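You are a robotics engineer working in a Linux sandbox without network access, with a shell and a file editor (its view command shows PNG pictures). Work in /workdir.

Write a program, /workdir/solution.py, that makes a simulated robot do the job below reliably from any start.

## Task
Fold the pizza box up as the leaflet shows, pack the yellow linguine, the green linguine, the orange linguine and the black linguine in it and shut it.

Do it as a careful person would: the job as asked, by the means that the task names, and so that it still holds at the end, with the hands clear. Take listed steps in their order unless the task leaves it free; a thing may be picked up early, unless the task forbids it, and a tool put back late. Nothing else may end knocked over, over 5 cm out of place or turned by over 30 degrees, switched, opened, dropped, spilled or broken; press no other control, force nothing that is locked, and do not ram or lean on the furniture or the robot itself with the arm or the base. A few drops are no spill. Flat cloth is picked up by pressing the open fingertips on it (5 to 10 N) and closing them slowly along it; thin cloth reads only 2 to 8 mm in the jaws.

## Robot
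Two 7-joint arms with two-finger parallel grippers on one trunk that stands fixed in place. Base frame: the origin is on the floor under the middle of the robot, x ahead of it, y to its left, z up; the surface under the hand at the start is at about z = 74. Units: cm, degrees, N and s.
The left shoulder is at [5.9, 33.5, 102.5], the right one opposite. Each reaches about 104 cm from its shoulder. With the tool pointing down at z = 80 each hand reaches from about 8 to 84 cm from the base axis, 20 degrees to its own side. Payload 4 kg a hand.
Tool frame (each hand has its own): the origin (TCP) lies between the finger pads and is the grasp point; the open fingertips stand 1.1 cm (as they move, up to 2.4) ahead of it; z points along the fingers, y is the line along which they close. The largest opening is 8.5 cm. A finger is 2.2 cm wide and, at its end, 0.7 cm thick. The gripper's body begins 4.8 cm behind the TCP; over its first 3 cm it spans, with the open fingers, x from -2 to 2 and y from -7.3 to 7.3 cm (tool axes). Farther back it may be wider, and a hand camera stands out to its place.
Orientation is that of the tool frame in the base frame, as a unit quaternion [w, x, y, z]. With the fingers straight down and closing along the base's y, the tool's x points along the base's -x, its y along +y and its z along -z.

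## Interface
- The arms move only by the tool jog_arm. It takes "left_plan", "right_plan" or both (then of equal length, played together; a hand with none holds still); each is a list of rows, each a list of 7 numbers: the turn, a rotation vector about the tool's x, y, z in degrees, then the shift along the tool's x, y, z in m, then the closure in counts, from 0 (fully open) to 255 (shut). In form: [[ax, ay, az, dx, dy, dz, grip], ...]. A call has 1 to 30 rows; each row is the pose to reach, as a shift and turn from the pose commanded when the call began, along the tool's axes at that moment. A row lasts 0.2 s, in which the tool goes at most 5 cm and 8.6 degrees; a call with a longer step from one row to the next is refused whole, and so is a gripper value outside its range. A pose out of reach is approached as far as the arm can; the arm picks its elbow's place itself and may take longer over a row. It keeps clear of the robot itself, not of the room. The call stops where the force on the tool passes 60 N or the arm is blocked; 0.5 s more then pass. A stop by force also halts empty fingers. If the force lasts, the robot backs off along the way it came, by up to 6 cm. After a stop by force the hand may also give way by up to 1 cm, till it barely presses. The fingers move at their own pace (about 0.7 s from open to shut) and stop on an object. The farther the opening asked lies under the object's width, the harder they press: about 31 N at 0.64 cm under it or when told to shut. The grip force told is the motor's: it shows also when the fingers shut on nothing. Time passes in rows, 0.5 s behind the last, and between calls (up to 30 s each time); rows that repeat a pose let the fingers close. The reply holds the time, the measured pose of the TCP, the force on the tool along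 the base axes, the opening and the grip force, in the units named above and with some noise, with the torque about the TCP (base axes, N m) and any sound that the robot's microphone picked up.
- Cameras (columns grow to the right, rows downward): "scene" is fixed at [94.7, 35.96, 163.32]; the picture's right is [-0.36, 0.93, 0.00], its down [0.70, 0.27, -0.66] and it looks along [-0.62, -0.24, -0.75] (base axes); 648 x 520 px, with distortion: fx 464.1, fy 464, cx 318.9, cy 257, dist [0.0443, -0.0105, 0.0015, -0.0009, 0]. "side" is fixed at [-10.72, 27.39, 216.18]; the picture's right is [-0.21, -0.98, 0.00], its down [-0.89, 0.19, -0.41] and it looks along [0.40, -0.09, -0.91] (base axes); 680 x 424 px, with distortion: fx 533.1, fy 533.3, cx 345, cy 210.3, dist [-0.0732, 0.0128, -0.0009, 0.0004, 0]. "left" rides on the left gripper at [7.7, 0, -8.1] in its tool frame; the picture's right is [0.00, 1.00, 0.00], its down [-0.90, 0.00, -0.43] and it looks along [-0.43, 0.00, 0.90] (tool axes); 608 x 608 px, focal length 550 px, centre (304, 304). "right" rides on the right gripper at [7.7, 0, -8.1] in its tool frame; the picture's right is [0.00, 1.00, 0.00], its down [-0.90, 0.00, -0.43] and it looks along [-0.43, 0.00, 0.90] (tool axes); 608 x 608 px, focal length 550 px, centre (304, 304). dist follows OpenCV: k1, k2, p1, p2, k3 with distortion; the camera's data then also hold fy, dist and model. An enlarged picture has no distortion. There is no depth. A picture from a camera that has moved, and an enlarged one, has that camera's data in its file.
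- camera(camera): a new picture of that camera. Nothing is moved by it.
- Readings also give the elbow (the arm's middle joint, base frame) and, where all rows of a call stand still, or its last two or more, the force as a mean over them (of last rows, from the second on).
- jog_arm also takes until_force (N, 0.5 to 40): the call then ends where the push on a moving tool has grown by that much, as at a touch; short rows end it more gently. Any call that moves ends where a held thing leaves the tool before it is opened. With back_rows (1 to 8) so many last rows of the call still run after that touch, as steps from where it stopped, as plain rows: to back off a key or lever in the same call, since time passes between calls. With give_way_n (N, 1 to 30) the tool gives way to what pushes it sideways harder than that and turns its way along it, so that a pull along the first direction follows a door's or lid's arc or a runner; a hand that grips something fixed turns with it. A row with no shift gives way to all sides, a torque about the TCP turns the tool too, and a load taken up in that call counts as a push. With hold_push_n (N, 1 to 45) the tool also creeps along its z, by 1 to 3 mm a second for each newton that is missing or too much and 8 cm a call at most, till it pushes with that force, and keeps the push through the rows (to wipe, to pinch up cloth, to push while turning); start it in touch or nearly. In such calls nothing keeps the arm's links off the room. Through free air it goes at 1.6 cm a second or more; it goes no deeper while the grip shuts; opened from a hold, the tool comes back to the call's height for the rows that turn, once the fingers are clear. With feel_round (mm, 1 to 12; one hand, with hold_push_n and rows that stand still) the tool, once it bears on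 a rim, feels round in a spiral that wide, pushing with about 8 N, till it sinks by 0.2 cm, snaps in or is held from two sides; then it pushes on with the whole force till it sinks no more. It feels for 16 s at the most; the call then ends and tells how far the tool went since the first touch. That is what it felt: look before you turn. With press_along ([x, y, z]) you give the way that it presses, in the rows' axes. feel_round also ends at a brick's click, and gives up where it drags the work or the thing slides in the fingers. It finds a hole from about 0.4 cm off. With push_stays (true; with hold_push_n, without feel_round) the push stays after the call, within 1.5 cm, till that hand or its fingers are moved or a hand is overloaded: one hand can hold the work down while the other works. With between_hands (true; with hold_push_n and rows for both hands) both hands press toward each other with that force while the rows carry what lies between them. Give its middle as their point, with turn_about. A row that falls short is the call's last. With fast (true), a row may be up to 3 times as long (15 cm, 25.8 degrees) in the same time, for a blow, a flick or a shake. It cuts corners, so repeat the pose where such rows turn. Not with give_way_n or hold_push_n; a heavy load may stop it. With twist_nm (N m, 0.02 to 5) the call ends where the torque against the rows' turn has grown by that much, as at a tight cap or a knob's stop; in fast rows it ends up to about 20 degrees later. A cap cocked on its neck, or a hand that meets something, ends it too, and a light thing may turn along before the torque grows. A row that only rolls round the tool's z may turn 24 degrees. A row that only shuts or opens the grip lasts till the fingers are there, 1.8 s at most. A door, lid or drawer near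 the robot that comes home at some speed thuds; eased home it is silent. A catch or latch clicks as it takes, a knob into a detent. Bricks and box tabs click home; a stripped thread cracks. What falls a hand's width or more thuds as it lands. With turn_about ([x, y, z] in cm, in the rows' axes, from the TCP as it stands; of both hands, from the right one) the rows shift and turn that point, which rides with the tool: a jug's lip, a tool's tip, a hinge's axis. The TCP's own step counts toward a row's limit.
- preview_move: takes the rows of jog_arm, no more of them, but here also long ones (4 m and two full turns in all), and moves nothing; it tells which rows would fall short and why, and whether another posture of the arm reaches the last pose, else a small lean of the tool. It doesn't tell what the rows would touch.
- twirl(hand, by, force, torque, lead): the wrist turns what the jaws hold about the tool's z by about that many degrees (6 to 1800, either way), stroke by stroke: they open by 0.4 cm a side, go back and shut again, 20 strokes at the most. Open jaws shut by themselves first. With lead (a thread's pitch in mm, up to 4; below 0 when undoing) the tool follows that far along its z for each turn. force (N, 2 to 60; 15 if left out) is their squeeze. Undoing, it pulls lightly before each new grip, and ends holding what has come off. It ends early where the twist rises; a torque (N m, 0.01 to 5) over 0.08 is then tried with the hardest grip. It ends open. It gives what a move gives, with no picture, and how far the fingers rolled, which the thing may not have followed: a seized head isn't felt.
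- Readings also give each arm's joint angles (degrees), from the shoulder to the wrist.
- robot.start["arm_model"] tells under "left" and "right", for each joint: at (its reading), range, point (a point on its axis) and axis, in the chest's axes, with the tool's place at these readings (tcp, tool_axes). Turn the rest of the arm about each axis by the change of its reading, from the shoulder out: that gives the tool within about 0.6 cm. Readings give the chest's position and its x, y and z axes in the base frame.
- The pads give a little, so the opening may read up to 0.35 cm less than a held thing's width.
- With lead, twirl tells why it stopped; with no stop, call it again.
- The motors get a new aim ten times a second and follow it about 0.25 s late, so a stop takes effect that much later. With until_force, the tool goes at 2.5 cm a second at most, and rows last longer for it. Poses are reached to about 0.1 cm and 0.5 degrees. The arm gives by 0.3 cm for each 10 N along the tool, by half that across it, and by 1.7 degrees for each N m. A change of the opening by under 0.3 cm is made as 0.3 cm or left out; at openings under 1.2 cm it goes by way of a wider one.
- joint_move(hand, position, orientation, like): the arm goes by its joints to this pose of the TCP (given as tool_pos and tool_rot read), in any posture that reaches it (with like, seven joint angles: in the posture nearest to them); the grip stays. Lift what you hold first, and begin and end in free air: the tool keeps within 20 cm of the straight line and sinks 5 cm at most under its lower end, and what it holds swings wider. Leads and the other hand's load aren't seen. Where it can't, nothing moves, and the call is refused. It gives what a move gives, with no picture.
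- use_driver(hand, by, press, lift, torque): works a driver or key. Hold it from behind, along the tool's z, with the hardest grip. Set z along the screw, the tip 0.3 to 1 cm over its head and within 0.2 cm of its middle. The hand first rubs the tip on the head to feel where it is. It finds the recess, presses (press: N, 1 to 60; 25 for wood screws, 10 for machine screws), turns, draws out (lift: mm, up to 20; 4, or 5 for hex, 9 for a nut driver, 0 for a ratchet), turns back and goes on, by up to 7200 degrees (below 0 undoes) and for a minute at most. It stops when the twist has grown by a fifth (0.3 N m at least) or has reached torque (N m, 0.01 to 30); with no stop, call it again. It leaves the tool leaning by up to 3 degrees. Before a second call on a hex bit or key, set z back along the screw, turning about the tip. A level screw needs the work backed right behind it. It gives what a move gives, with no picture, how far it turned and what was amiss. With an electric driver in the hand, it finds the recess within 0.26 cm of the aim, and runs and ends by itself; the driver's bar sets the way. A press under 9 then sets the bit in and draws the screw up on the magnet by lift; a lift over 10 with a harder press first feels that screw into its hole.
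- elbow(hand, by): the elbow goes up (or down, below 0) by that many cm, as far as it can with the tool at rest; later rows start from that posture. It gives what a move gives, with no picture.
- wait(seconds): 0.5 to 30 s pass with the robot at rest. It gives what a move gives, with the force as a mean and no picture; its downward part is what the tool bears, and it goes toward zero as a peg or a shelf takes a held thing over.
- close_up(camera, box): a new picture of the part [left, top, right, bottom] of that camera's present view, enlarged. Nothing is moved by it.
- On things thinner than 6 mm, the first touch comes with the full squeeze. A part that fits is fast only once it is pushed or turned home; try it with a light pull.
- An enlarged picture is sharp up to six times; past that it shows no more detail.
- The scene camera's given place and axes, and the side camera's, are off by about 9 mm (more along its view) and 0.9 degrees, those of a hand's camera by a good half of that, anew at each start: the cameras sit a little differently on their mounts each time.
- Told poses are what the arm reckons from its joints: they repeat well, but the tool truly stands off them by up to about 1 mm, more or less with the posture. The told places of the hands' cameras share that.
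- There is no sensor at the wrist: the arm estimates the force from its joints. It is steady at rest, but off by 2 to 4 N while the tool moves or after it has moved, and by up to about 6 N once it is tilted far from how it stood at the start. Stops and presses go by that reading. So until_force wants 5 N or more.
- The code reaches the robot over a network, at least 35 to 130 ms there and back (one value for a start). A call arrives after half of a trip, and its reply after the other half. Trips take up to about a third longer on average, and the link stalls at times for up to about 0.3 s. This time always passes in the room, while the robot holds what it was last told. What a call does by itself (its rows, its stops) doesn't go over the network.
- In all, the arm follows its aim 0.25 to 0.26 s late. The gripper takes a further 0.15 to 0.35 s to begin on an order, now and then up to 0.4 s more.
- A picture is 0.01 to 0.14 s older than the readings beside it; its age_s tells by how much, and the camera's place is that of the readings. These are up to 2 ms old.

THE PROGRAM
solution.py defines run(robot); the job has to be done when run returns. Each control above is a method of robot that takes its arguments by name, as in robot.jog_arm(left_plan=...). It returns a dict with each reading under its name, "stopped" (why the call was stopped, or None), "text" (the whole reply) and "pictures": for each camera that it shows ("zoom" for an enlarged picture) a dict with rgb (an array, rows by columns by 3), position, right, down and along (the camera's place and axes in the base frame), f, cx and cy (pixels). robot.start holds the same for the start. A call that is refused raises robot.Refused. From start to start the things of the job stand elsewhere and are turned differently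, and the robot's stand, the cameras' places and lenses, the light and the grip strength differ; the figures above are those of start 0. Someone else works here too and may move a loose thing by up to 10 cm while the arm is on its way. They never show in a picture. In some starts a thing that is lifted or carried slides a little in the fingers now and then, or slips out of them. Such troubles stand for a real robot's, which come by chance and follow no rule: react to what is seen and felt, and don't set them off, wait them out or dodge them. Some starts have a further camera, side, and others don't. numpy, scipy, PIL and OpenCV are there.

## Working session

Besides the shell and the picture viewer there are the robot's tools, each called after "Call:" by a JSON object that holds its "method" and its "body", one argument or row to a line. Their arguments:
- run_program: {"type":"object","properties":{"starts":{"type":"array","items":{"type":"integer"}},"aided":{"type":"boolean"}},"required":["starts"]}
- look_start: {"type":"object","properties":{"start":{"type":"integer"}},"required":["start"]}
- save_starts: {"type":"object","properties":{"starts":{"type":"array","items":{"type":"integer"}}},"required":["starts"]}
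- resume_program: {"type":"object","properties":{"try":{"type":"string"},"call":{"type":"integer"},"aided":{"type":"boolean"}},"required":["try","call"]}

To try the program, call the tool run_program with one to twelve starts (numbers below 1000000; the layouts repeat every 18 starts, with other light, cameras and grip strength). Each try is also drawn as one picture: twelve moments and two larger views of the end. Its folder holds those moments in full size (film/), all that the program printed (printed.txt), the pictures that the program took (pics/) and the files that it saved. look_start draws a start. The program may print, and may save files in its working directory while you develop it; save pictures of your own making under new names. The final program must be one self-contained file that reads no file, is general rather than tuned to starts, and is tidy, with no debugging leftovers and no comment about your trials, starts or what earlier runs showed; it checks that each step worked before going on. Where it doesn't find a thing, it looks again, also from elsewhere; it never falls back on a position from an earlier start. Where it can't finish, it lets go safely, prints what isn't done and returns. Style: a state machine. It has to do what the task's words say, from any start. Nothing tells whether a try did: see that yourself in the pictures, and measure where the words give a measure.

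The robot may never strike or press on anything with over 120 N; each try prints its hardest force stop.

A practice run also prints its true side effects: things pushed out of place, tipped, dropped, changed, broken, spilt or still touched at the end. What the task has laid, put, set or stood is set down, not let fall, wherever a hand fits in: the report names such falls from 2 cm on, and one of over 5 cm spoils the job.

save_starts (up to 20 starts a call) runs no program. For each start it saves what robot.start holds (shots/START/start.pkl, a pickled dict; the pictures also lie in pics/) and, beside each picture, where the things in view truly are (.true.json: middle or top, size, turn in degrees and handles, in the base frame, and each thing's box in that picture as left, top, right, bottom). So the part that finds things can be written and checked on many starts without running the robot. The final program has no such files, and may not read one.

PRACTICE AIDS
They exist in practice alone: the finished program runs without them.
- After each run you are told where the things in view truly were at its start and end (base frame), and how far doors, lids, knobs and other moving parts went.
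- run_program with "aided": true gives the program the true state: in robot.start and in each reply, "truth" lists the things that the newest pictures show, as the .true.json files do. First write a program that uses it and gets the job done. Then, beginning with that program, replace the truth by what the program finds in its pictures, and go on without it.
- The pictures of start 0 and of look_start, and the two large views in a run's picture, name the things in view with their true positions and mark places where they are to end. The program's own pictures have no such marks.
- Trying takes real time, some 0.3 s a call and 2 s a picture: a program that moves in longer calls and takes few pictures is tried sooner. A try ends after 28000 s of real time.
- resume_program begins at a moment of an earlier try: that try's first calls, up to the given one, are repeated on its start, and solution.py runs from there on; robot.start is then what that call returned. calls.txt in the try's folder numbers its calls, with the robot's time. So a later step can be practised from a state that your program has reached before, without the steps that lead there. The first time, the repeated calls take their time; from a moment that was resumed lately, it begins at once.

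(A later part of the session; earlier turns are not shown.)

```bash
cd /workdir; ls; wc -l src/*
```

```text
__pycache__
dev
m.jpg
m.png
m0.jpg
m1.jpg
m2.jpg
m2.png
m3.jpg
pics
runs
shots
solution.py
src
src_old
start0
   51 src/10_geom.py
  137 src/20_blank.py
  328 src/30_vision.py
   95 src/35_nests.py
  220 src/40_arms.py
  853 src/50_job.py
 1684 total
```

```bash
cd /workdir; cat src/10_geom* src/20_blank* src/40_arms*
```

```text
"""Fold a pizza box from its flat blank, pack four nests of linguine in it and shut it.

Lengths are in cm and angles in degrees. The box frame has its origin on the table under the middle of the
box's floor, y toward the front wall and z up; "near" is its -x side and "far" its +x side.
"""
import re
from collections import Counter
from contextlib import suppress
from typing import NamedTuple

import cv2
import numpy as np
from scipy import ndimage
from scipy.spatial.transform import Rotation

X, Y, Z = np.eye(3)
HANDS = ('left', 'right')
TABLE = 74.0


def other_hand(hand):
    return HANDS[1 - HANDS.index(hand)]


def vec(*values):
    return np.array(values, float)


def heading(az):
    return vec(np.cos(np.radians(az)), np.sin(np.radians(az)), 0)


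def azimuth(v):
    return float(np.degrees(np.arctan2(v[1], v[0])))


def wrap(angle):
    return (angle + 180) % 360 - 180


def turn(rotvec):
    """The matrix of a rotation vector given in degrees."""
    return cv2.Rodrigues(np.radians(np.asarray(rotvec, float)))[0]


def rotvec(matrix):
    return np.degrees(Rotation.from_matrix(matrix).as_rotvec())


def unit(v):
    return v / np.maximum(np.linalg.norm(v, axis=-1, keepdims=True), 1e-9)


# ---------------------------------------------------------------------------------------------- the blank

CARD = 0.3
WALL_HEIGHT = 4.6
CRACKED, UP = 10, 65
LATCHED = {'front wall': 89, 'wall top': 88, 'inner wall': 91, 'far side': 89, 'near side': 89, 'far front ear': 90, 'near front ear': 90}


class Panel:
    """A panel of the flat blank: it hangs on its parent by a crease through `crease`, and reaches out along `out`."""

    def __init__(self, parent, crease, out, outline):
        self.parent = parent
        self.crease = vec(*crease, CARD / 2)
        self.out = vec(*out, 0)
        self.axis = np.cross(self.out, Z)
        self.outline = np.array(outline, float)

    def mirrored(self, parent):
        return Panel(parent, self.crease[:2] * (-1, 1), self.out[:2] * (-1, 1), self.outline[::-1] * (-1, 1))


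def symmetric(half):
    return half + [(-x, y) for x, y in half[::-1]]


def make_panels():
    side = Panel('floor', (8.15, 0), (1, 0), [(8.15, -8.3), (12.4, -8.3), (12.4, 8.35), (8.15, 8.35)])
    front_ear = Panel('far side', (0, 8.35), (0, 1), [(8.42, 8.35), (12.2, 8.35), (12.2, 11.95), (11.25, 13.87), (8.42, 13.87)])
    back_ear = Panel('far side', (0, -8.3), (0, -1), [(8.42, -13.32), (11.25, -13.32), (12.2, -11.4), (12.2, -8.3), (8.42, -8.3)])
    wing = Panel('lid', (7.7, 0), (1, 0), [(7.7, -28.45), (11.2, -27.15), (11.2, -17.4), (10.55, -16.05), (9.85, -15.0), (9.0, -14.1), (8.2, -13.6), (7.7, -13.55)])
    return {
        'floor': Panel(None, (0, 0), (0, 1), symmetric([(8.15, -8.6), (8.15, 8.65)])),
        'far side': side,
        'near side': side.mirrored('floor'),
        'far front ear': front_ear,
        'near front ear': front_ear.mirrored('near side'),
        'far back ear': back_ear,
        'near back ear': back_ear.mirrored('near side'),
        'front wall': Panel('floor', (0, 8.65), (0, 1), symmetric([(8.3, 8.65), (8.3, 13.0)])),
        'wall top': Panel('front wall', (0, 13.0), (0, 1), symmetric([(7.85, 13.0), (7.85, 13.7)])),
        'inner wall': Panel('wall top', (0, 13.7), (0, 1),
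                            symmetric([(7.85, 13.7), (7.58, 17.7), (6.25, 17.7), (6.05, 18.0), (2.9, 18.0), (2.7, 17.7)])),
        'back wall': Panel('floor', (0, -8.6), (0, -1), symmetric([(8.15, -12.92), (8.15, -8.6)])),
        'lid': Panel('back wall', (0, -12.92), (0, -1), symmetric([(7.7, -29.15), (7.7, -12.92)])),
        'far wing': wing,
        'near wing': wing.mirrored('lid'),
        'flap': Panel('lid', (0, -29.15), (0, -1), symmetric([(6.1, -32.6), (7.2, -29.15)])),
    }


PANELS = make_panels()
NAMES = list(PANELS)
GRID, GRID_CORNER = 20, vec(-14, -35)


def make_labels():
    """A map of the flat blank that holds each panel's number, and -1 beside the blank."""
    labels = np.full((55 * GRID, 28 * GRID), -1, np.int32)
    for k, panel in enumerate(PANELS.values()):
        cv2.fillPoly(labels, [np.round(((panel.outline - GRID_CORNER) * GRID - 0.5) * 16).astype(np.int32)], k, shift=4)
    return labels


LABELS = make_labels()


def label_at(points):
    cell = np.clip(((points[..., :2] - GRID_CORNER) * GRID), 0, (LABELS.shape[1] - 1, LABELS.shape[0] - 1)).astype(int)
    return LABELS[cell[..., 1], cell[..., 0]]


def make_rim(spacing=0.4):
    """Points along the panels' edges: the panel's number, the place, the direction that leads off the panel, and the
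    number of the panel whose crease the point lies on (-1 on a cut edge)."""
    points = []
    for k, panel in enumerate(PANELS.values()):
        for a, b in zip(panel.outline, np.roll(panel.outline, -1, axis=0)):
            length = np.linalg.norm(b - a)
            along = (b - a) / length
            off = vec(along[1], -along[0])
            count = int(length / spacing)
            for s in (np.arange(count) - (count - 1) / 2) * spacing + length / 2:
                neighbour = label_at(a + along * s + off * 0.08)
                crease = max(k, neighbour) if neighbour >= 0 else -1
                points.append((k, [*(a + along * s + off * (crease >= 0) * CARD / 2), CARD / 2], [*off, 0], crease))
    return map(np.array, zip(*points))


RIM_OWNER, RIM_PLACE, RIM_OUT, RIM_CREASE = make_rim()


class Box:
    """Where the box stands (x, y, yaw, on a table at height z) and how far each panel is folded."""

    def __init__(self, x, y, yaw, z, folds=None):
        self.x, self.y, self.yaw, self.z = float(x), float(y), float(yaw), float(z)
        self.folds = dict.fromkeys(NAMES, 0.0) if folds is None else dict(folds)
        self.origin = vec(x, y, z)
        self.axes = turn(Z * yaw)

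    def shifted(self, dx=0.0, dy=0.0, dyaw=0.0):
        return Box(self.x + dx, self.y + dy, self.yaw + dyaw, self.z, self.folds)

    def folded(self, folds):
        return Box(self.x, self.y, self.yaw, self.z, {**self.folds, **folds})

    def world(self, point):
        return self.origin + np.asarray(point, float) @ self.axes.T

    def local(self, point):
        return (np.asarray(point, float) - self.origin) @ self.axes

    def gap(self, other):
        """How far the ends of the blank lie from those of the other."""
        ends = [(0, 15, 0), (0, -30, 0)]
        return float(np.linalg.norm((self.world(ends) - other.world(ends))[:, :2], axis=1).max())

    @property
    def latched(self):
        return self.folds['front wall'] > 80 and self.folds['wall top'] > UP

    @property
    def lid_angle(self):
        """How far the lid has come over: 180 when it lies level on the tray."""
        return self.folds['back wall'] + self.folds['lid']

    def frames(self):
        """For each panel, the rotation and the shift that take it from the flat blank to the room."""
        frames = {}
        for name, panel in PANELS.items():
            R, t = frames.get(panel.parent, (self.axes, self.origin))
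            fold = turn(panel.axis * self.folds[name])
            frames[name] = R @ fold, t + R @ (panel.crease - fold @ panel.crease)
        return np.array([R for R, _ in frames.values()]), np.array([t for _, t in frames.values()])


# ---------------------------------------------------------------------------------------------- the arms
# A pose is seven numbers: the TCP, the heading of the hand's camera (not wrapped, as the wrist cannot spin round),
# the lean of the wrist off the vertical (toward x and toward y), and the jaws' opening.

DOWN = np.diag([-1.0, 1.0, -1.0])
CAMERA_PLACE = vec(7.7, 0, -8.1)
CAMERA_PITCH = 25.5
WRIST = 31.0
WRIST_RANGE = (25.5, 71.0)
OPEN = 8.5


class Trouble(Exception):
    """A step cannot go on as planned."""


def leaning(lean):
    return turn(vec(-lean[1], lean[0], 0))


def tool_axes(pose):
    return leaning(pose[4:6]) @ turn(Z * (pose[3] - 180)) @ DOWN


def pose_of(position, axes, az, width):
    """The pose with these tool axes, and with the heading that is nearest to az."""
    lean = -unit(axes[:2, 2]) * np.degrees(np.arccos(np.clip(-axes[2, 2], -1, 1)))
    return vec(*position, az + wrap(azimuth(leaning(lean).T @ axes[:, 0]) - az), *lean, width)


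def finger_length(width):
    """How far the fingertips stand ahead of the TCP at this opening."""
    return 2.45 - 8.12 * (1 - np.sqrt(1 - ((width / 2 - 0.62) / 6.657) ** 2))


def moved(pose, shift):
    return pose + np.pad(np.asarray(shift, float), (0, 4))


def opened(pose, width):
    return np.append(pose[:6], width)


def backed(pose, by):
    return moved(pose, -by * tool_axes(pose)[:, 2])


def eye(place, az, pitch):
    """The pose that has the hand's camera at a place in the room, looking this far off the vertical."""
    pose = vec(0, 0, 0, az, *((pitch - CAMERA_PITCH) * heading(az)[:2]), OPEN)
    return moved(pose, place - tool_axes(pose) @ CAMERA_PLACE)


class Arms:
    """Both arms. `aim` holds the pose that each hand was last told."""

    def __init__(self, robot):
        self.robot = robot
        self.readings = dict(robot.start)
        self.clicks = 0
        self.aim, self.shoulder = {}, {}
        for hand in HANDS:
            model = robot.start['arm_model'][hand]
            self.shoulder[hand] = self.read('chest position') + np.array(model['point'][1]) @ self.read('chest axes')
            forearm = azimuth(self.read(hand + '_tool_pos') - self.read(hand + '_elbow'))
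            self.aim[hand] = vec(0, 0, 0, forearm + model['axis'][6][2] * model['at'][6], 0, 0, min(self.width(hand), OPEN))
            self.settle(hand)

    def call(self, control, **arguments):
        try:
            reply = getattr(self.robot, control)(**arguments)
        except self.robot.Refused as refusal:
            raise Trouble(f'{control} was refused: {refusal}') from refusal
        self.readings.update(reply)
        self.clicks += sum(line.count('click') for line in reply['text'].splitlines() if line.startswith('heard'))
        return reply

    def read(self, name):
        return np.array(self.readings[name], float)

    def width(self, hand):
        return float(self.readings[hand + '_grip_width'])

    def pose(self, hand):
        """The measured pose, with the opening that was asked."""
        axes = Rotation.from_quat(np.roll(self.read(hand + '_tool_rot'), -1)).as_matrix()
        return pose_of(self.read(hand + '_tool_pos'), axes, self.aim[hand][3], self.aim[hand][6])

    def settle(self, hand):
        """Count later moves from where the hand is; this is right only while it bears no load."""
        self.aim[hand] = self.pose(hand)

    def wait(self, seconds):
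        self.call('wait', seconds=seconds)

    def rows(self, hand, poses):
        origin, axes = self.aim[hand][:3], tool_axes(self.aim[hand])
        rows, spin = [], np.zeros(3)
        for pose in poses:
            short = rotvec(axes.T @ tool_axes(pose))
            spin = min(short, short - 360 * unit(short), key=lambda way: np.linalg.norm(way - spin))
            closure = int(np.clip(round(255 * (1 - pose[6] / OPEN)), 0, 255))
            rows.append([*spin.tolist(), *((pose[:3] - origin) @ axes / 100).tolist(), closure])
        return rows

    def path(self, hand, poses, stride=4.0, swing=8.0):
        """The rows that lead through the poses, none longer than stride or turning more than swing."""
        steps = []
        for a, b in zip([self.aim[hand], *poses], poses):
            count = max(np.linalg.norm(b[:3] - a[:3]) / stride, np.linalg.norm(b[3:6] - a[3:6]) / swing, 1)
            steps += [opened(a + (b - a) * t, b[6]) for t in np.linspace(0, 1, int(np.ceil(count - 1e-6)) + 1)[1:]]
        return steps

    def play(self, hand, poses, carrying=False, **options):
        """Play rows for a hand. Returns whether a touch ended them."""
        while poses:
            count = min(30, len(poses))
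            while count > 1 and max(abs(pose[3] - self.aim[hand][3]) for pose in poses[:count]) > 160:
                count -= 1
            reply = self.call('jog_arm', **{hand + '_plan': self.rows(hand, poses[:count])}, **options)
            stop = reply['stopped'] or ('a pose was out of reach' if 'out of reach' in reply['text'] else None)
            if not stop:
                self.aim[hand], poses = poses[count - 1], poses[count:]
                continue
            row = re.search(r'row (\d+)', reply['stopped'] or reply['text'])
            row = int(np.clip(int(row.group(1)), 1, count)) if row else count
            self.aim[hand] = poses[row - 1]
            self.settle(hand)
            if 'changed by as much' in stop:
                return True
            if carrying or 'held thing left' not in stop:
                raise Trouble(stop)
            poses = self.path(hand, poses[row - 1:], 4.9, 8.5)
        return False

    def stroke(self, hand, poses, stride=1.0, swing=4.0, **options):
        """Lead a hand through poses at which it may touch things."""
        return self.play(hand, self.path(hand, poses, stride, swing), **options)

    def travel(self, hand, poses):
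        """Lead a hand through poses in free air."""
        self.play(hand, self.path(hand, [self.within_reach(hand, pose) for pose in self.path(hand, poses)], 4.9, 8.5))
        self.settle(hand)

    def route(self, hand, pose):
        """The way to a pose in free air. Near the table, the hand rises before it crosses and sinks after."""
        start = self.aim[hand]
        rise = pose[2] - start[2]
        if np.linalg.norm(pose[:2] - start[:2]) < 3 or abs(rise) < 3 or min(start[2], pose[2]) > TABLE + 20:
            return [pose]
        return [moved(start, Z * 0.7 * rise) if rise > 0 else moved(pose, Z * -0.7 * rise), pose]

    def go(self, hand, pose):
        self.travel(hand, self.route(hand, pose))

    def approach(self, hand, pose):
        """Go slowly to a pose that ought to be free."""
        if self.stroke(hand, [pose], 0.4, until_force=9):
            raise Trouble(f'something is in the way of the {hand} hand')

    def feel(self, hand, pose):
        """Set the fingertips down where the pose expects a surface. Returns how much higher it lies."""
        self.stroke(hand, [moved(pose, Z * -0.5)], 0.2, until_force=16)
        return self.pose(hand)[2] - pose[2]

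    def jaws(self, hand, width, rows=4):
        self.play(hand, [opened(self.aim[hand], width)] * rows)

    def lean_on(self, hand, force):
        """Press straight down, less hard with a stretched arm, and keep pressing while the other hand works."""
        down = (-Z @ tool_axes(self.aim[hand])).tolist()
        force = min(force, 34 * (87 / np.linalg.norm((self.aim[hand][:3] - self.shoulder[hand])[:2])) ** 2)
        try:
            self.play(hand, [self.aim[hand]] * 8, hold_push_n=force, push_stays=True, press_along=down)
        except Trouble:
            self.play(hand, [self.aim[hand]] * 8, hold_push_n=0.8 * force, push_stays=True, press_along=down)

    def lift(self, hand, by):
        """Take a hand off what it bears on."""
        self.settle(hand)
        start = self.aim[hand]
        self.stroke(hand, [moved(start, Z * 2.5)], 0.6)
        self.settle(hand)
        self.travel(hand, [moved(start, Z * by)])

    def raise_elbow(self, hand):
        """Undo the sideways drift of the elbow, which would bring it near the other arm."""
        if abs(self.read(hand + '_joint angles')[2]) > 20:
            self.call('elbow', hand=hand, by=20)
            self.settle(hand)

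    def arm_span(self, hand, pose):
        return backed(pose, WRIST)[:3] - self.shoulder[hand]

    def shortfall(self, hand, poses):
        """By how much the wrist would have to leave the shell round the shoulder that it can reach."""
        spans = [np.linalg.norm(self.arm_span(hand, pose)) for pose in poses]
        return max(WRIST_RANGE[0] - min(spans), max(spans) - WRIST_RANGE[1], 0)

    def within_reach(self, hand, pose):
        """The pose, shifted level and as little as needed for the arm to reach it."""
        span = self.arm_span(hand, pose)
        low, high = np.sqrt(np.maximum((vec(*WRIST_RANGE) + (-0.5, 0.5)) ** 2 - span[2] ** 2, 1))
        level = np.linalg.norm(span[:2])
        return moved(pose, span * (1, 1, 0) * (np.clip(level, low, high) / level - 1))

    def reaches(self, hand, poses):
        steps = [self.within_reach(hand, pose) for pose in self.path(hand, [*self.route(hand, poses[0]), *poses[1:]])]
        steps = [steps[k] for k in np.unique(np.linspace(0, len(steps) - 1, 30).round().astype(int))]
        return 'every row is in reach' in self.call('preview_move', **{hand + '_plan': self.rows(hand, steps)})['text']

    def choose(self, hand, make, variants):
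        """The first variant for which the hand can go through all of the poses make(variant)."""
        short = [self.shortfall(hand, make(variant)) for variant in variants]
        for k in np.argsort(short, kind='stable')[:16]:
            if short[k] <= 0.5 and self.reaches(hand, make(variants[k])):
                return variants[k]
        raise Trouble(f'the {hand} hand does not reach its work')
```

```bash
cd /workdir; sed -n 1,430p src/50_job.py
```

```text
# ---------------------------------------------------------------------------------------------- the job

BOARD = 1.0
SLOTS = np.array([(3.3, -3.3), (-3.3, -3.3), (3.3, 3.3), (-3.3, 3.3)])
NEST_GRIP = 4.8
SIDES, WINGS = ('near side', 'far side'), ('near wing', 'far wing')
WIDE, NARROW = 6.5, 4.35
SPRING_BACK = 0.585
WING_UP = 82
TRIES = 7

LID_STATES = [{'back wall': wall, 'lid': lid} for wall, lid in ((90, 91), (85, 76), (78, 62), (54, 54), (45, 30), (40, 0))]

# The spots over which the hands look for the box, and those over which the left hand looks for a nest.
SURVEYS = ((((46, 14), (46, -28)), ((50, -4), (44, -48))), (((34, 6), (32, -34)), ((60, 4), (58, -34))))
NEST_SURVEY = ((46, 22), (46, 0), (32, 34), (62, 26), (46, 48), (32, -14), (60, -10), (44, -30))

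# Where a hand looks from: the hand, its camera's place in the box frame, and its angle off the vertical.
STATIONS = {
    'sides': ('right', (0, -17, 32), 18),
    'front': ('left', (0, 8, 32), 0),
    'lid': ('right', (0, -30, 30), 13),
    'tray': ('left', (0, 0, 36), -3),
}
# The views from which each hand learns how its camera sits: place, heading and angle off the vertical.
CALIBRATION = {
    'left': (((-5, 8, 32), -170, 10), ((0, 8, 26), -90, 12), ((6, 10, 22), 0, 20), ((0, 12, 32), -45, 0)),
    'right': (((0, -14, 30), 90, 18), ((7, -20, 24), 0, 20), ((-2, -22, 32), -45, 10), ((0, -26, 26), -100, 22)),
}
# How a hand holds the box down: the hand, the spot, its lean toward the front, the opening and the force.
HOLDS = {
    'floor': ('left', (0, 1.5), 45, OPEN, 38),
    'floor, near half': ('left', (-1.5, 1.5), 45, NARROW, 35),
    'floor, far half': ('left', (1.5, 1.5), 45, NARROW, 35),
    'floor, front half': ('left', (0, 2.5), 45, NARROW, 25),
    'floor, from behind': ('right', (0, -3), -28, OPEN, 40),
    'lid': ('left', (0, -18.5), 45, OPEN, 40),
    'lid, narrow': ('left', (0, -18.5), 45, NARROW, 40),
}


class Edge(NamedTuple):
    """How a flat panel is raised."""
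    station: str
    spot: tuple        # on its crease
    depth: float       # from the crease to the cut edge
    az: float          # the heading of the hand's camera
    push: float        # how far the pad is aimed past the cut edge
    top: float         # how high the pad then goes
    angle: float       # how far the panel is bent over
    crack_hold: str
    bend_hold: str


EDGES = {
    'near side': Edge('sides', (-8.15, -3.7), 4.25, -90, 2.0, 3.0, 140, 'floor', 'floor, far half'),
    'far side': Edge('sides', (8.15, -3.7), 4.25, -90, 2.0, 3.0, 140, 'floor', 'floor, near half'),
    'inner wall': Edge('front', (0, 13.6), 4.1, -180, 1.7, 3.3, 155, 'floor, from behind', 'floor, from behind'),
    'near wing': Edge('lid', (-7.7, -23.5), 3.5, -90, 2.5, 2.6, 146, 'lid', 'lid, narrow'),
    'far wing': Edge('lid', (7.7, -23.5), 3.5, -90, 2.0, 2.6, 151, 'lid', 'lid, narrow'),
    'flap': Edge('lid', (0, -29.15), 3.45, 0, 2.0, 2.6, 136, 'lid, narrow', 'lid, narrow'),
}
# Each ear's corner of the floor, and the camera's heading while it is folded.
EARS = {'near back ear': (-1, -1, -45), 'far back ear': (1, -1, 45), 'near front ear': (-1, 1, -135), 'far front ear': (1, 1, -45)}


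def leans(*directions, sizes=(8, 16, 24, 32)):
    """No added lean, and then ever more of it toward each of the directions."""
    return [vec(0, 0)] + [size * heading(az)[:2] for size in sizes for az in directions]


def rising(angle):
    """The direction, in the box frame, of a panel behind the floor that has been raised by this angle."""
    return vec(0, -np.cos(np.radians(angle)), np.sin(np.radians(angle)))


def any_angle(name):
    return [{name: angle} for angle in (0, 22, 42, 62, 80, 90, 100)]


def tips(box, point, az, lean=(0, 0), width=0.0):
    """The pose that has the fingers' ends over a point of the box frame, and their lowest corner at its height."""
    pose = vec(0, 0, 0, az + box.yaw, *(box.axes[:2, :2] @ lean), width)
    axes = tool_axes(pose)
    drop = 1.1 * abs(axes[2, 0]) + (0.75 + width / 2) * abs(axes[2, 1])
    return moved(pose, box.world(point) + Z * drop - axes[:, 2] * finger_length(width))


def pad(box, point, az, lean, width, toward):
    """The pose that has the inner lower edge of the finger on the side `toward` at a point of the box frame."""
    pose = vec(0, 0, 0, az + box.yaw, *(box.axes[:2, :2] @ lean), width)
    axes = tool_axes(pose)
    side = np.sign(axes[:, 1] @ box.axes @ toward)
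    return moved(pose, box.world(point) + Z * 0.8 * abs(axes[2, 0]) - axes @ (0, side * width / 2, finger_length(width)))


def front_pad(box, x, y, z, lean, width):
    return pad(box, (x, y, z), -180, (0, lean), width, Y)


def behind_lid(box, angle, gap=0.0):
    """The pose that has the shut fingers against the lid's outside, when the lid is raised by this angle."""
    lean = np.interp(angle, (14, 50, 90, 150), (68, 60, 50, 35))
    pose = vec(0, 0, 0, 90 + box.yaw, *(box.axes[:2, :2] @ (0, -lean)), 0)
    axes, normal = tool_axes(pose), rising(angle - 90)
    half = 1.1 * abs(axes[:, 0] @ box.axes @ normal)
    point = vec(0, -8.6, 0.15) + 4.3 * rising(min(angle, 90)) + 13 * rising(angle) + normal * (0.15 + half + gap)
    return moved(pose, box.world(point) - axes[:, 2] * finger_length(0))


def on_wing(box, name, lean, width):
    """The pose that has the jaws round a wing, close to the back wall, with the wrist leaning toward the flap."""
    R, t = (part[NAMES.index(name)] for part in box.frames())
    out, cos, sin = PANELS[name].out, np.cos(np.radians(lean)), np.sin(np.radians(lean))
    camera, fingers = R @ (-Y * cos - out * sin), R @ (Y * sin - out * cos)
    ends = R @ (PANELS[name].crease + out * 1.4 - Y * 19) + t
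    return pose_of(ends - fingers * finger_length(0), np.column_stack([camera, np.cross(fingers, camera), fingers]), box.yaw - 90, width)


def round_nest(base, az, lean, width):
    """The pose that has the jaws round a nest whose underside has its middle at `base`."""
    pose = vec(0, 0, 0, az, *(-lean * heading(az)[:2]), width)
    axes = tool_axes(pose)
    middle = base + Z * (0.5 + 1.1 * abs(axes[2, 0]) + 0.9 * abs(axes[2, 2]))
    return moved(pose, middle - axes[:, 2] * (finger_length(5.3) - 0.9))


def jaw_headings(nest, others, box):
    """The camera's headings, best first, at which the fingers round a nest keep clear of other nests and of the tray."""
    def room(az):
        fingers = [nest + side * 4.4 * heading(az + 90) for side in (1, -1)]
        return min([np.linalg.norm((finger - other)[:2]) - NEST_RADIUS for finger in fingers for other in others]
                   + [abs(np.abs(box.local(finger)[:2]).max() - 8.2) for finger in fingers] + [3.3])
    headings = sorted(range(-135, 46, 5), key=lambda az: 0.004 * abs(az + 45) - room(az))
    return [az for az in headings if room(az) > min(room(headings[0]) - 0.2, 2.5)]


class GiveUp(Exception):
    """The job cannot be finished."""


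class Job:
    """The state machine. Each state does one step, looks at the outcome and names the state that comes next."""

    def __init__(self, robot):
        self.arms = Arms(robot)
        self.mounts = {hand: np.zeros(6) for hand in HANDS}
        self.box = Box(45, -16, 0, TABLE)
        self.guesses = [{}]
        self.work_place = None
        self.calibrated = False
        self.station, self.looked_from = 'sides', None
        self.holds = {}
        self.bends = {name: edge.angle for name, edge in EDGES.items()}
        self.nests, self.homes, self.in_tray = {}, {}, {}
        self.way_back = []
        self.tries = Counter()

    def run(self):
        state = 'find'
        while state != 'done':
            try:
                state = getattr(self, state)()
            except Trouble as trouble:
                print(f'{state}: {trouble}')
                state = 'recover'
            except GiveUp as reason:
                print(f'giving up: {reason}')
                state = 'finish'

    def next_state(self):
        """The first of the leaflet's steps that the box, as last seen, still lacks."""
        folds = self.box.folds
        raised = [name for name in SIDES if folds[name] > UP]
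        if not self.calibrated:
            return 'calibrate'
        if self.is_shut():
            return 'finish'
        if raised and self.box.gap(self.work_place) > 3 and self.box.lid_angle < 60 and self.tries['sliding the box'] < TRIES:
            return 'place'
        if not self.box.latched:
            if len(raised) < 2:
                return 'side'
            if any(folds[name] < UP for name in EARS):
                return 'ear'
            return 'inner_wall' if folds['inner wall'] < UP else 'front_wall'
        if self.box.lid_angle < CRACKED and self.low_lid_edges():
            return 'lid_edge'
        if folds['back wall'] < 30 and not self.in_tray and self.tries['raising the back wall'] < 3:
            return 'back_wall'
        return 'pack' if self.unpacked() else 'shut'

    def is_shut(self):
        return self.box.lid_angle > 177

    def unpacked(self):
        """The colours that are not yet in the tray, or lie there in the way of the others or of the lid."""
        def lies_well(colour):
            x, y, z = np.abs(self.in_tray[colour])
            return z < 1 and (min(x, y) > 2.4 or len(self.in_tray) == len(COLOURS) or self.tries[f'packing the {colour} linguine'] > 3)
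        return [colour for colour in COLOURS if colour not in self.in_tray or not lies_well(colour)]

    def low_lid_edges(self):
        def least(name):
            return WING_UP if name in WINGS and self.tries['raising the ' + name] < 3 else 72
        return [name for name in (*WINGS, 'flap') if self.box.folds[name] < least(name)]

    def count_try(self, step, most=TRIES):
        self.tries[step] += 1
        if self.tries[step] > most:
            raise GiveUp(f'{step} failed {most} times')

    def note(self, *what):
        pass

    # -------------------------------------------------------------------------- looking

    def view(self, hand):
        picture = self.arms.call('camera', camera=hand)['pictures'][hand]
        return View(picture, hand, self.mounts[hand], self.arms.width(hand))

    def view_from(self, hand, place, az, pitch):
        """A view from a place in the room, or from as near to it as the arm reaches."""
        def poses(variant):
            return [self.arms.within_reach(hand, eye(place, az + variant[0], pitch + variant[1]))]
        self.arms.go(hand, poses(self.arms.choose(hand, poses, ((0, 0), (0, -10), (25, 0), (25, -10), (-25, 0), (0, 10))))[0])
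        self.arms.raise_elbow(hand)
        return self.view(hand)

    def look(self, station):
        """Find the box anew, and which of the guesses at its folds is right."""
        hand, place, pitch = STATIONS[station]
        side = np.sign(self.box.local(self.arms.aim[hand][:3])[0]) or 1
        self.station, views = station, []
        for shifts in ((4 * side, 0, 0), (-4 * side, 0, 0)), ((-2 * side, 3, 6), (2 * side, -3, 6)):
            views += [self.view_from(hand, self.box.world(vec(*place) + shift), self.box.yaw - 90, pitch) for shift in shifts]
            if self.read_box(views):
                self.guesses, self.looked_from = [{}], station
                if station == 'tray':
                    self.read_tray(views[:2])
                return
        raise Trouble('the box is not where it was')

    def read_box(self, views):
        fit = best_fit(self.box, views, self.guesses)
        if fit.sound:
            self.box = fit.box
        return fit.sound

    def read_tray(self, views):
        """Measure the lid where it covers the tray, and else see which nests lie in it."""
        if self.box.lid_angle > 125:
            gape = lid_gape(self.box, views)
            self.box = self.box.folded({'lid': (140 if gape is None else 180 - gape) - self.box.folds['back wall']})
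        elif self.box.lid_angle < 60:
            nests = locate_nests(views, self.box.z + CARD)
            self.nests.update(nests)
            self.in_tray = {colour: at for colour, at in zip(nests, map(self.box.local, nests.values())) if np.abs(at[:2]).max() < 6.2}

    def expect(self, guesses, station=None):
        """Note what the step that begins may make of the box, and from where that is best seen."""
        self.guesses, self.station, self.looked_from = guesses, station or self.station, None

    def find_nest(self, colour):
        """Look at a nest from straight above, having searched the table for it if need be.

        Returns its place, and the heading of its axis if it stands on its rim.
        """
        z = self.box.z + BOARD
        for spot in (None, *NEST_SURVEY):
            if spot:
                view = self.view_from('left', vec(*spot, z + 47), -90, 0)
                self.nests.update(find_nests(view, z))
                tipped = colour not in self.nests and find_tipped_nest(view, z, colour, self.nests.values())
                if tipped:
                    self.nests[colour] = tipped[0]
            if colour in self.nests:
                above = vec(*self.nests.pop(colour)[:2], z + 28)
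                views = [self.view_from('left', above + X * dx, -90, 0) for dx in (4, -4)]
                self.nests.update(locate_nests(views, z))
                if colour in self.nests:
                    return self.nests[colour], None
                first, second = (find_tipped_nest(view, z, colour, self.nests.values()) for view in views)
                if first and second and np.linalg.norm(first[0] - second[0]) < 2:
                    self.nests[colour] = (first[0] + second[0]) / 2
                    return self.nests[colour], first[1] + wrap(2 * (second[1] - first[1])) / 4
        raise Trouble(f'the {colour} linguine is not to be seen')

    # -------------------------------------------------------------------------- moving about and holding the box down

    def stand_back(self, hand):
        """Take a hand out of the other's way."""
        self.let_go(hand)
        spot = (0, 22, 22) if hand == 'left' else (0, -38, 22)
        self.arms.go(hand, tips(self.box, spot, -90))
        self.arms.raise_elbow(hand)

    def hold(self, name):
        hand, spot, lean, width, force = HOLDS[name]
        other = other_hand(hand)
        if self.holds.get(hand) == name and np.linalg.norm(self.box.local(self.arms.pose(hand)[:3])[:2] - spot) < 3:
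            return
        self.let_go(hand, 6)
        if other in self.holds or abs(self.box.local(self.arms.aim[other][:3])[1] - spot[1]) < 9:
            self.stand_back(other)

        def poses(swing):
            return [tips(self.box, (*spot, z), swing - 90, turn(Z * swing)[:2, :2] @ (0, lean), width) for z in (6, 1.3, CARD)]
        over, near, down = poses(self.arms.choose(hand, poses, (0, 12, 24, -12, 36)))
        self.arms.go(hand, over)
        self.arms.approach(hand, near)
        self.arms.feel(hand, down)
        self.arms.lean_on(hand, force)
        self.note('hold ' + name, hand)
        self.holds[hand], self.looked_from = name, None

    def let_go(self, hand, height=9):
        if self.holds.pop(hand, None):
            self.arms.lift(hand, height)

    def get_ready(self, hold, station):
        """Have the box held down, and seen by the hand that is to work on it."""
        for _ in range(3):
            self.hold(hold)
            if self.looked_from == station:
                return
            self.look(station)
        raise Trouble('the box does not stay under the hand')

    # -------------------------------------------------------------------------- finding and placing the box

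    def find(self):
        """Survey the table with both hands' cameras, and from other places too if the box is not found."""
        views = []
        for survey in SURVEYS:
            for spots in survey:
                order = list(zip(HANDS, spots))
                if sum(self.arms.aim[hand][1] - spot[1] for hand, spot in order) > 0:
                    order.reverse()
                views += [self.view_from(hand, vec(*spot, self.box.z + 48), -90, 5) for hand, spot in order]
            if self.read_table(views):
                break
        else:
            raise Trouble('the box is not to be seen')
        if self.calibrated:
            self.stand_back(other_hand(STATIONS[self.station][0]))
            self.look(self.station)
        return self.next_state()

    def read_table(self, views):
        chart = Chart((10, 90), (-80, 50), self.box.z)
        yaws = self.box.yaw + np.arange(-45, 46, 3) if self.calibrated else np.arange(-180, 180, 3)
        mounts = None if self.calibrated else dict(self.mounts)
        fit = max((fit_box(search_box(self.box.folded(guess), views, chart, yaws), views, mounts=mounts, windows=(24, 16, 10, 6, 3))
                   for guess in self.guesses), key=Fit.score)
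        self.note(f'survey {fit.found}/{fit.expected} {fit.doubt:.3f}')
        if fit.share < 0.45:
            return False
        self.box = fit.box.folded(self.box.folds)
        self.mounts.update(mounts or {})
        self.work_place = self.work_place or plan_work_place(fit.box, clutter(fit.box, views, chart), chart)
        return True

    def calibrate(self):
        """Learn how each hand's camera sits, from its views of the flat blank."""
        for hand in HANDS:
            self.stand_back(other_hand(hand))
            views, mounts = [], {hand: self.mounts[hand]}
            for place, az, pitch in CALIBRATION[hand]:
                with suppress(Trouble):
                    views.append(self.view_from(hand, self.box.world(place), az + self.box.yaw, pitch))
            if len(views) < 3:
                raise Trouble(f'the {hand} hand gets too few views of the blank')
            fit = fit_box(self.box, views, mounts=mounts, windows=(48, 32, 20, 12, 8, 5, 3, 3))
            self.note(f'cal {np.round(mounts[hand], 2)} {fit.found}/{fit.expected} {fit.doubt:.3f}')
            if not fit.sound:
                raise Trouble(f'the views of the {hand} hand do not agree')
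            self.box, self.mounts[hand] = fit.box, mounts[hand]
        self.calibrated = True
        return self.next_state()

    def place(self):
        """Take the box by a raised side and slide it to where both hands can work on it."""
        self.count_try('sliding the box')
        arms, start, goal = self.arms, self.box, self.work_place
        self.stand_back('left')
        self.let_go('right')
        change = vec(goal.x - start.x, goal.y - start.y, wrap(goal.yaw - start.yaw))

        def poses(variant):
            name, lean = variant
            x = PANELS[name].out[0] * (8.15 + 2.8 / np.tan(np.radians(start.folds[name])))
            track = [tips(start.shifted(*(t * change)), (x, 0, 2), -90, lean) for t in np.linspace(0, 1, 7)]
            return [opened(moved(track[0], Z * 5), 2.5), opened(track[0], 2.5), *track, opened(moved(track[-1], Z * 6), 2.5)]
        variants = [(name, lean) for lean in leans(90, -90) for name in SIDES if start.folds[name] > UP]
        over, down, *track, up = poses(arms.choose('right', poses, variants))
        arms.go('right', over)
        arms.approach('right', down)
        self.expect(self.guesses)
        arms.jaws('right', 0)
        if arms.width('right') > 0.12:
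            arms.stroke('right', track, 0.8, 2, carrying=True)
            self.box = goal.folded(start.folds)
        self.note('slid', 'right')
        arms.jaws('right', 2.5)
        arms.stroke('right', [opened(moved(arms.aim['right'], Z * 6), 2.5)], 1.5)
        if start.folds['back wall'] < CRACKED:
            self.look('sides')
        else:
            self.stand_back('right')
            self.look('tray')
        return self.next_state()

    # -------------------------------------------------------------------------- strokes

    def edge_pose(self, name, reach, height, width, lean):
        edge, out = EDGES[name], PANELS[name].out
        return pad(self.box, vec(*edge.spot, height) + out * reach, edge.az, 6 * out[:2] + lean, width, out)

    @staticmethod
    def edge_leans(name):
        along = azimuth(PANELS[name].out) + 90
        return leans(along, along + 180)

    def crack_path(self, name, lean, table=0.0):
        edge = EDGES[name]
        push = edge.push + 0.3 * min(self.tries['raising the ' + name] - 1, 2)
        arc = [(np.sqrt(edge.depth ** 2 - z ** 2) - push, table + z) for z in np.linspace(0, edge.top, 13)]
```

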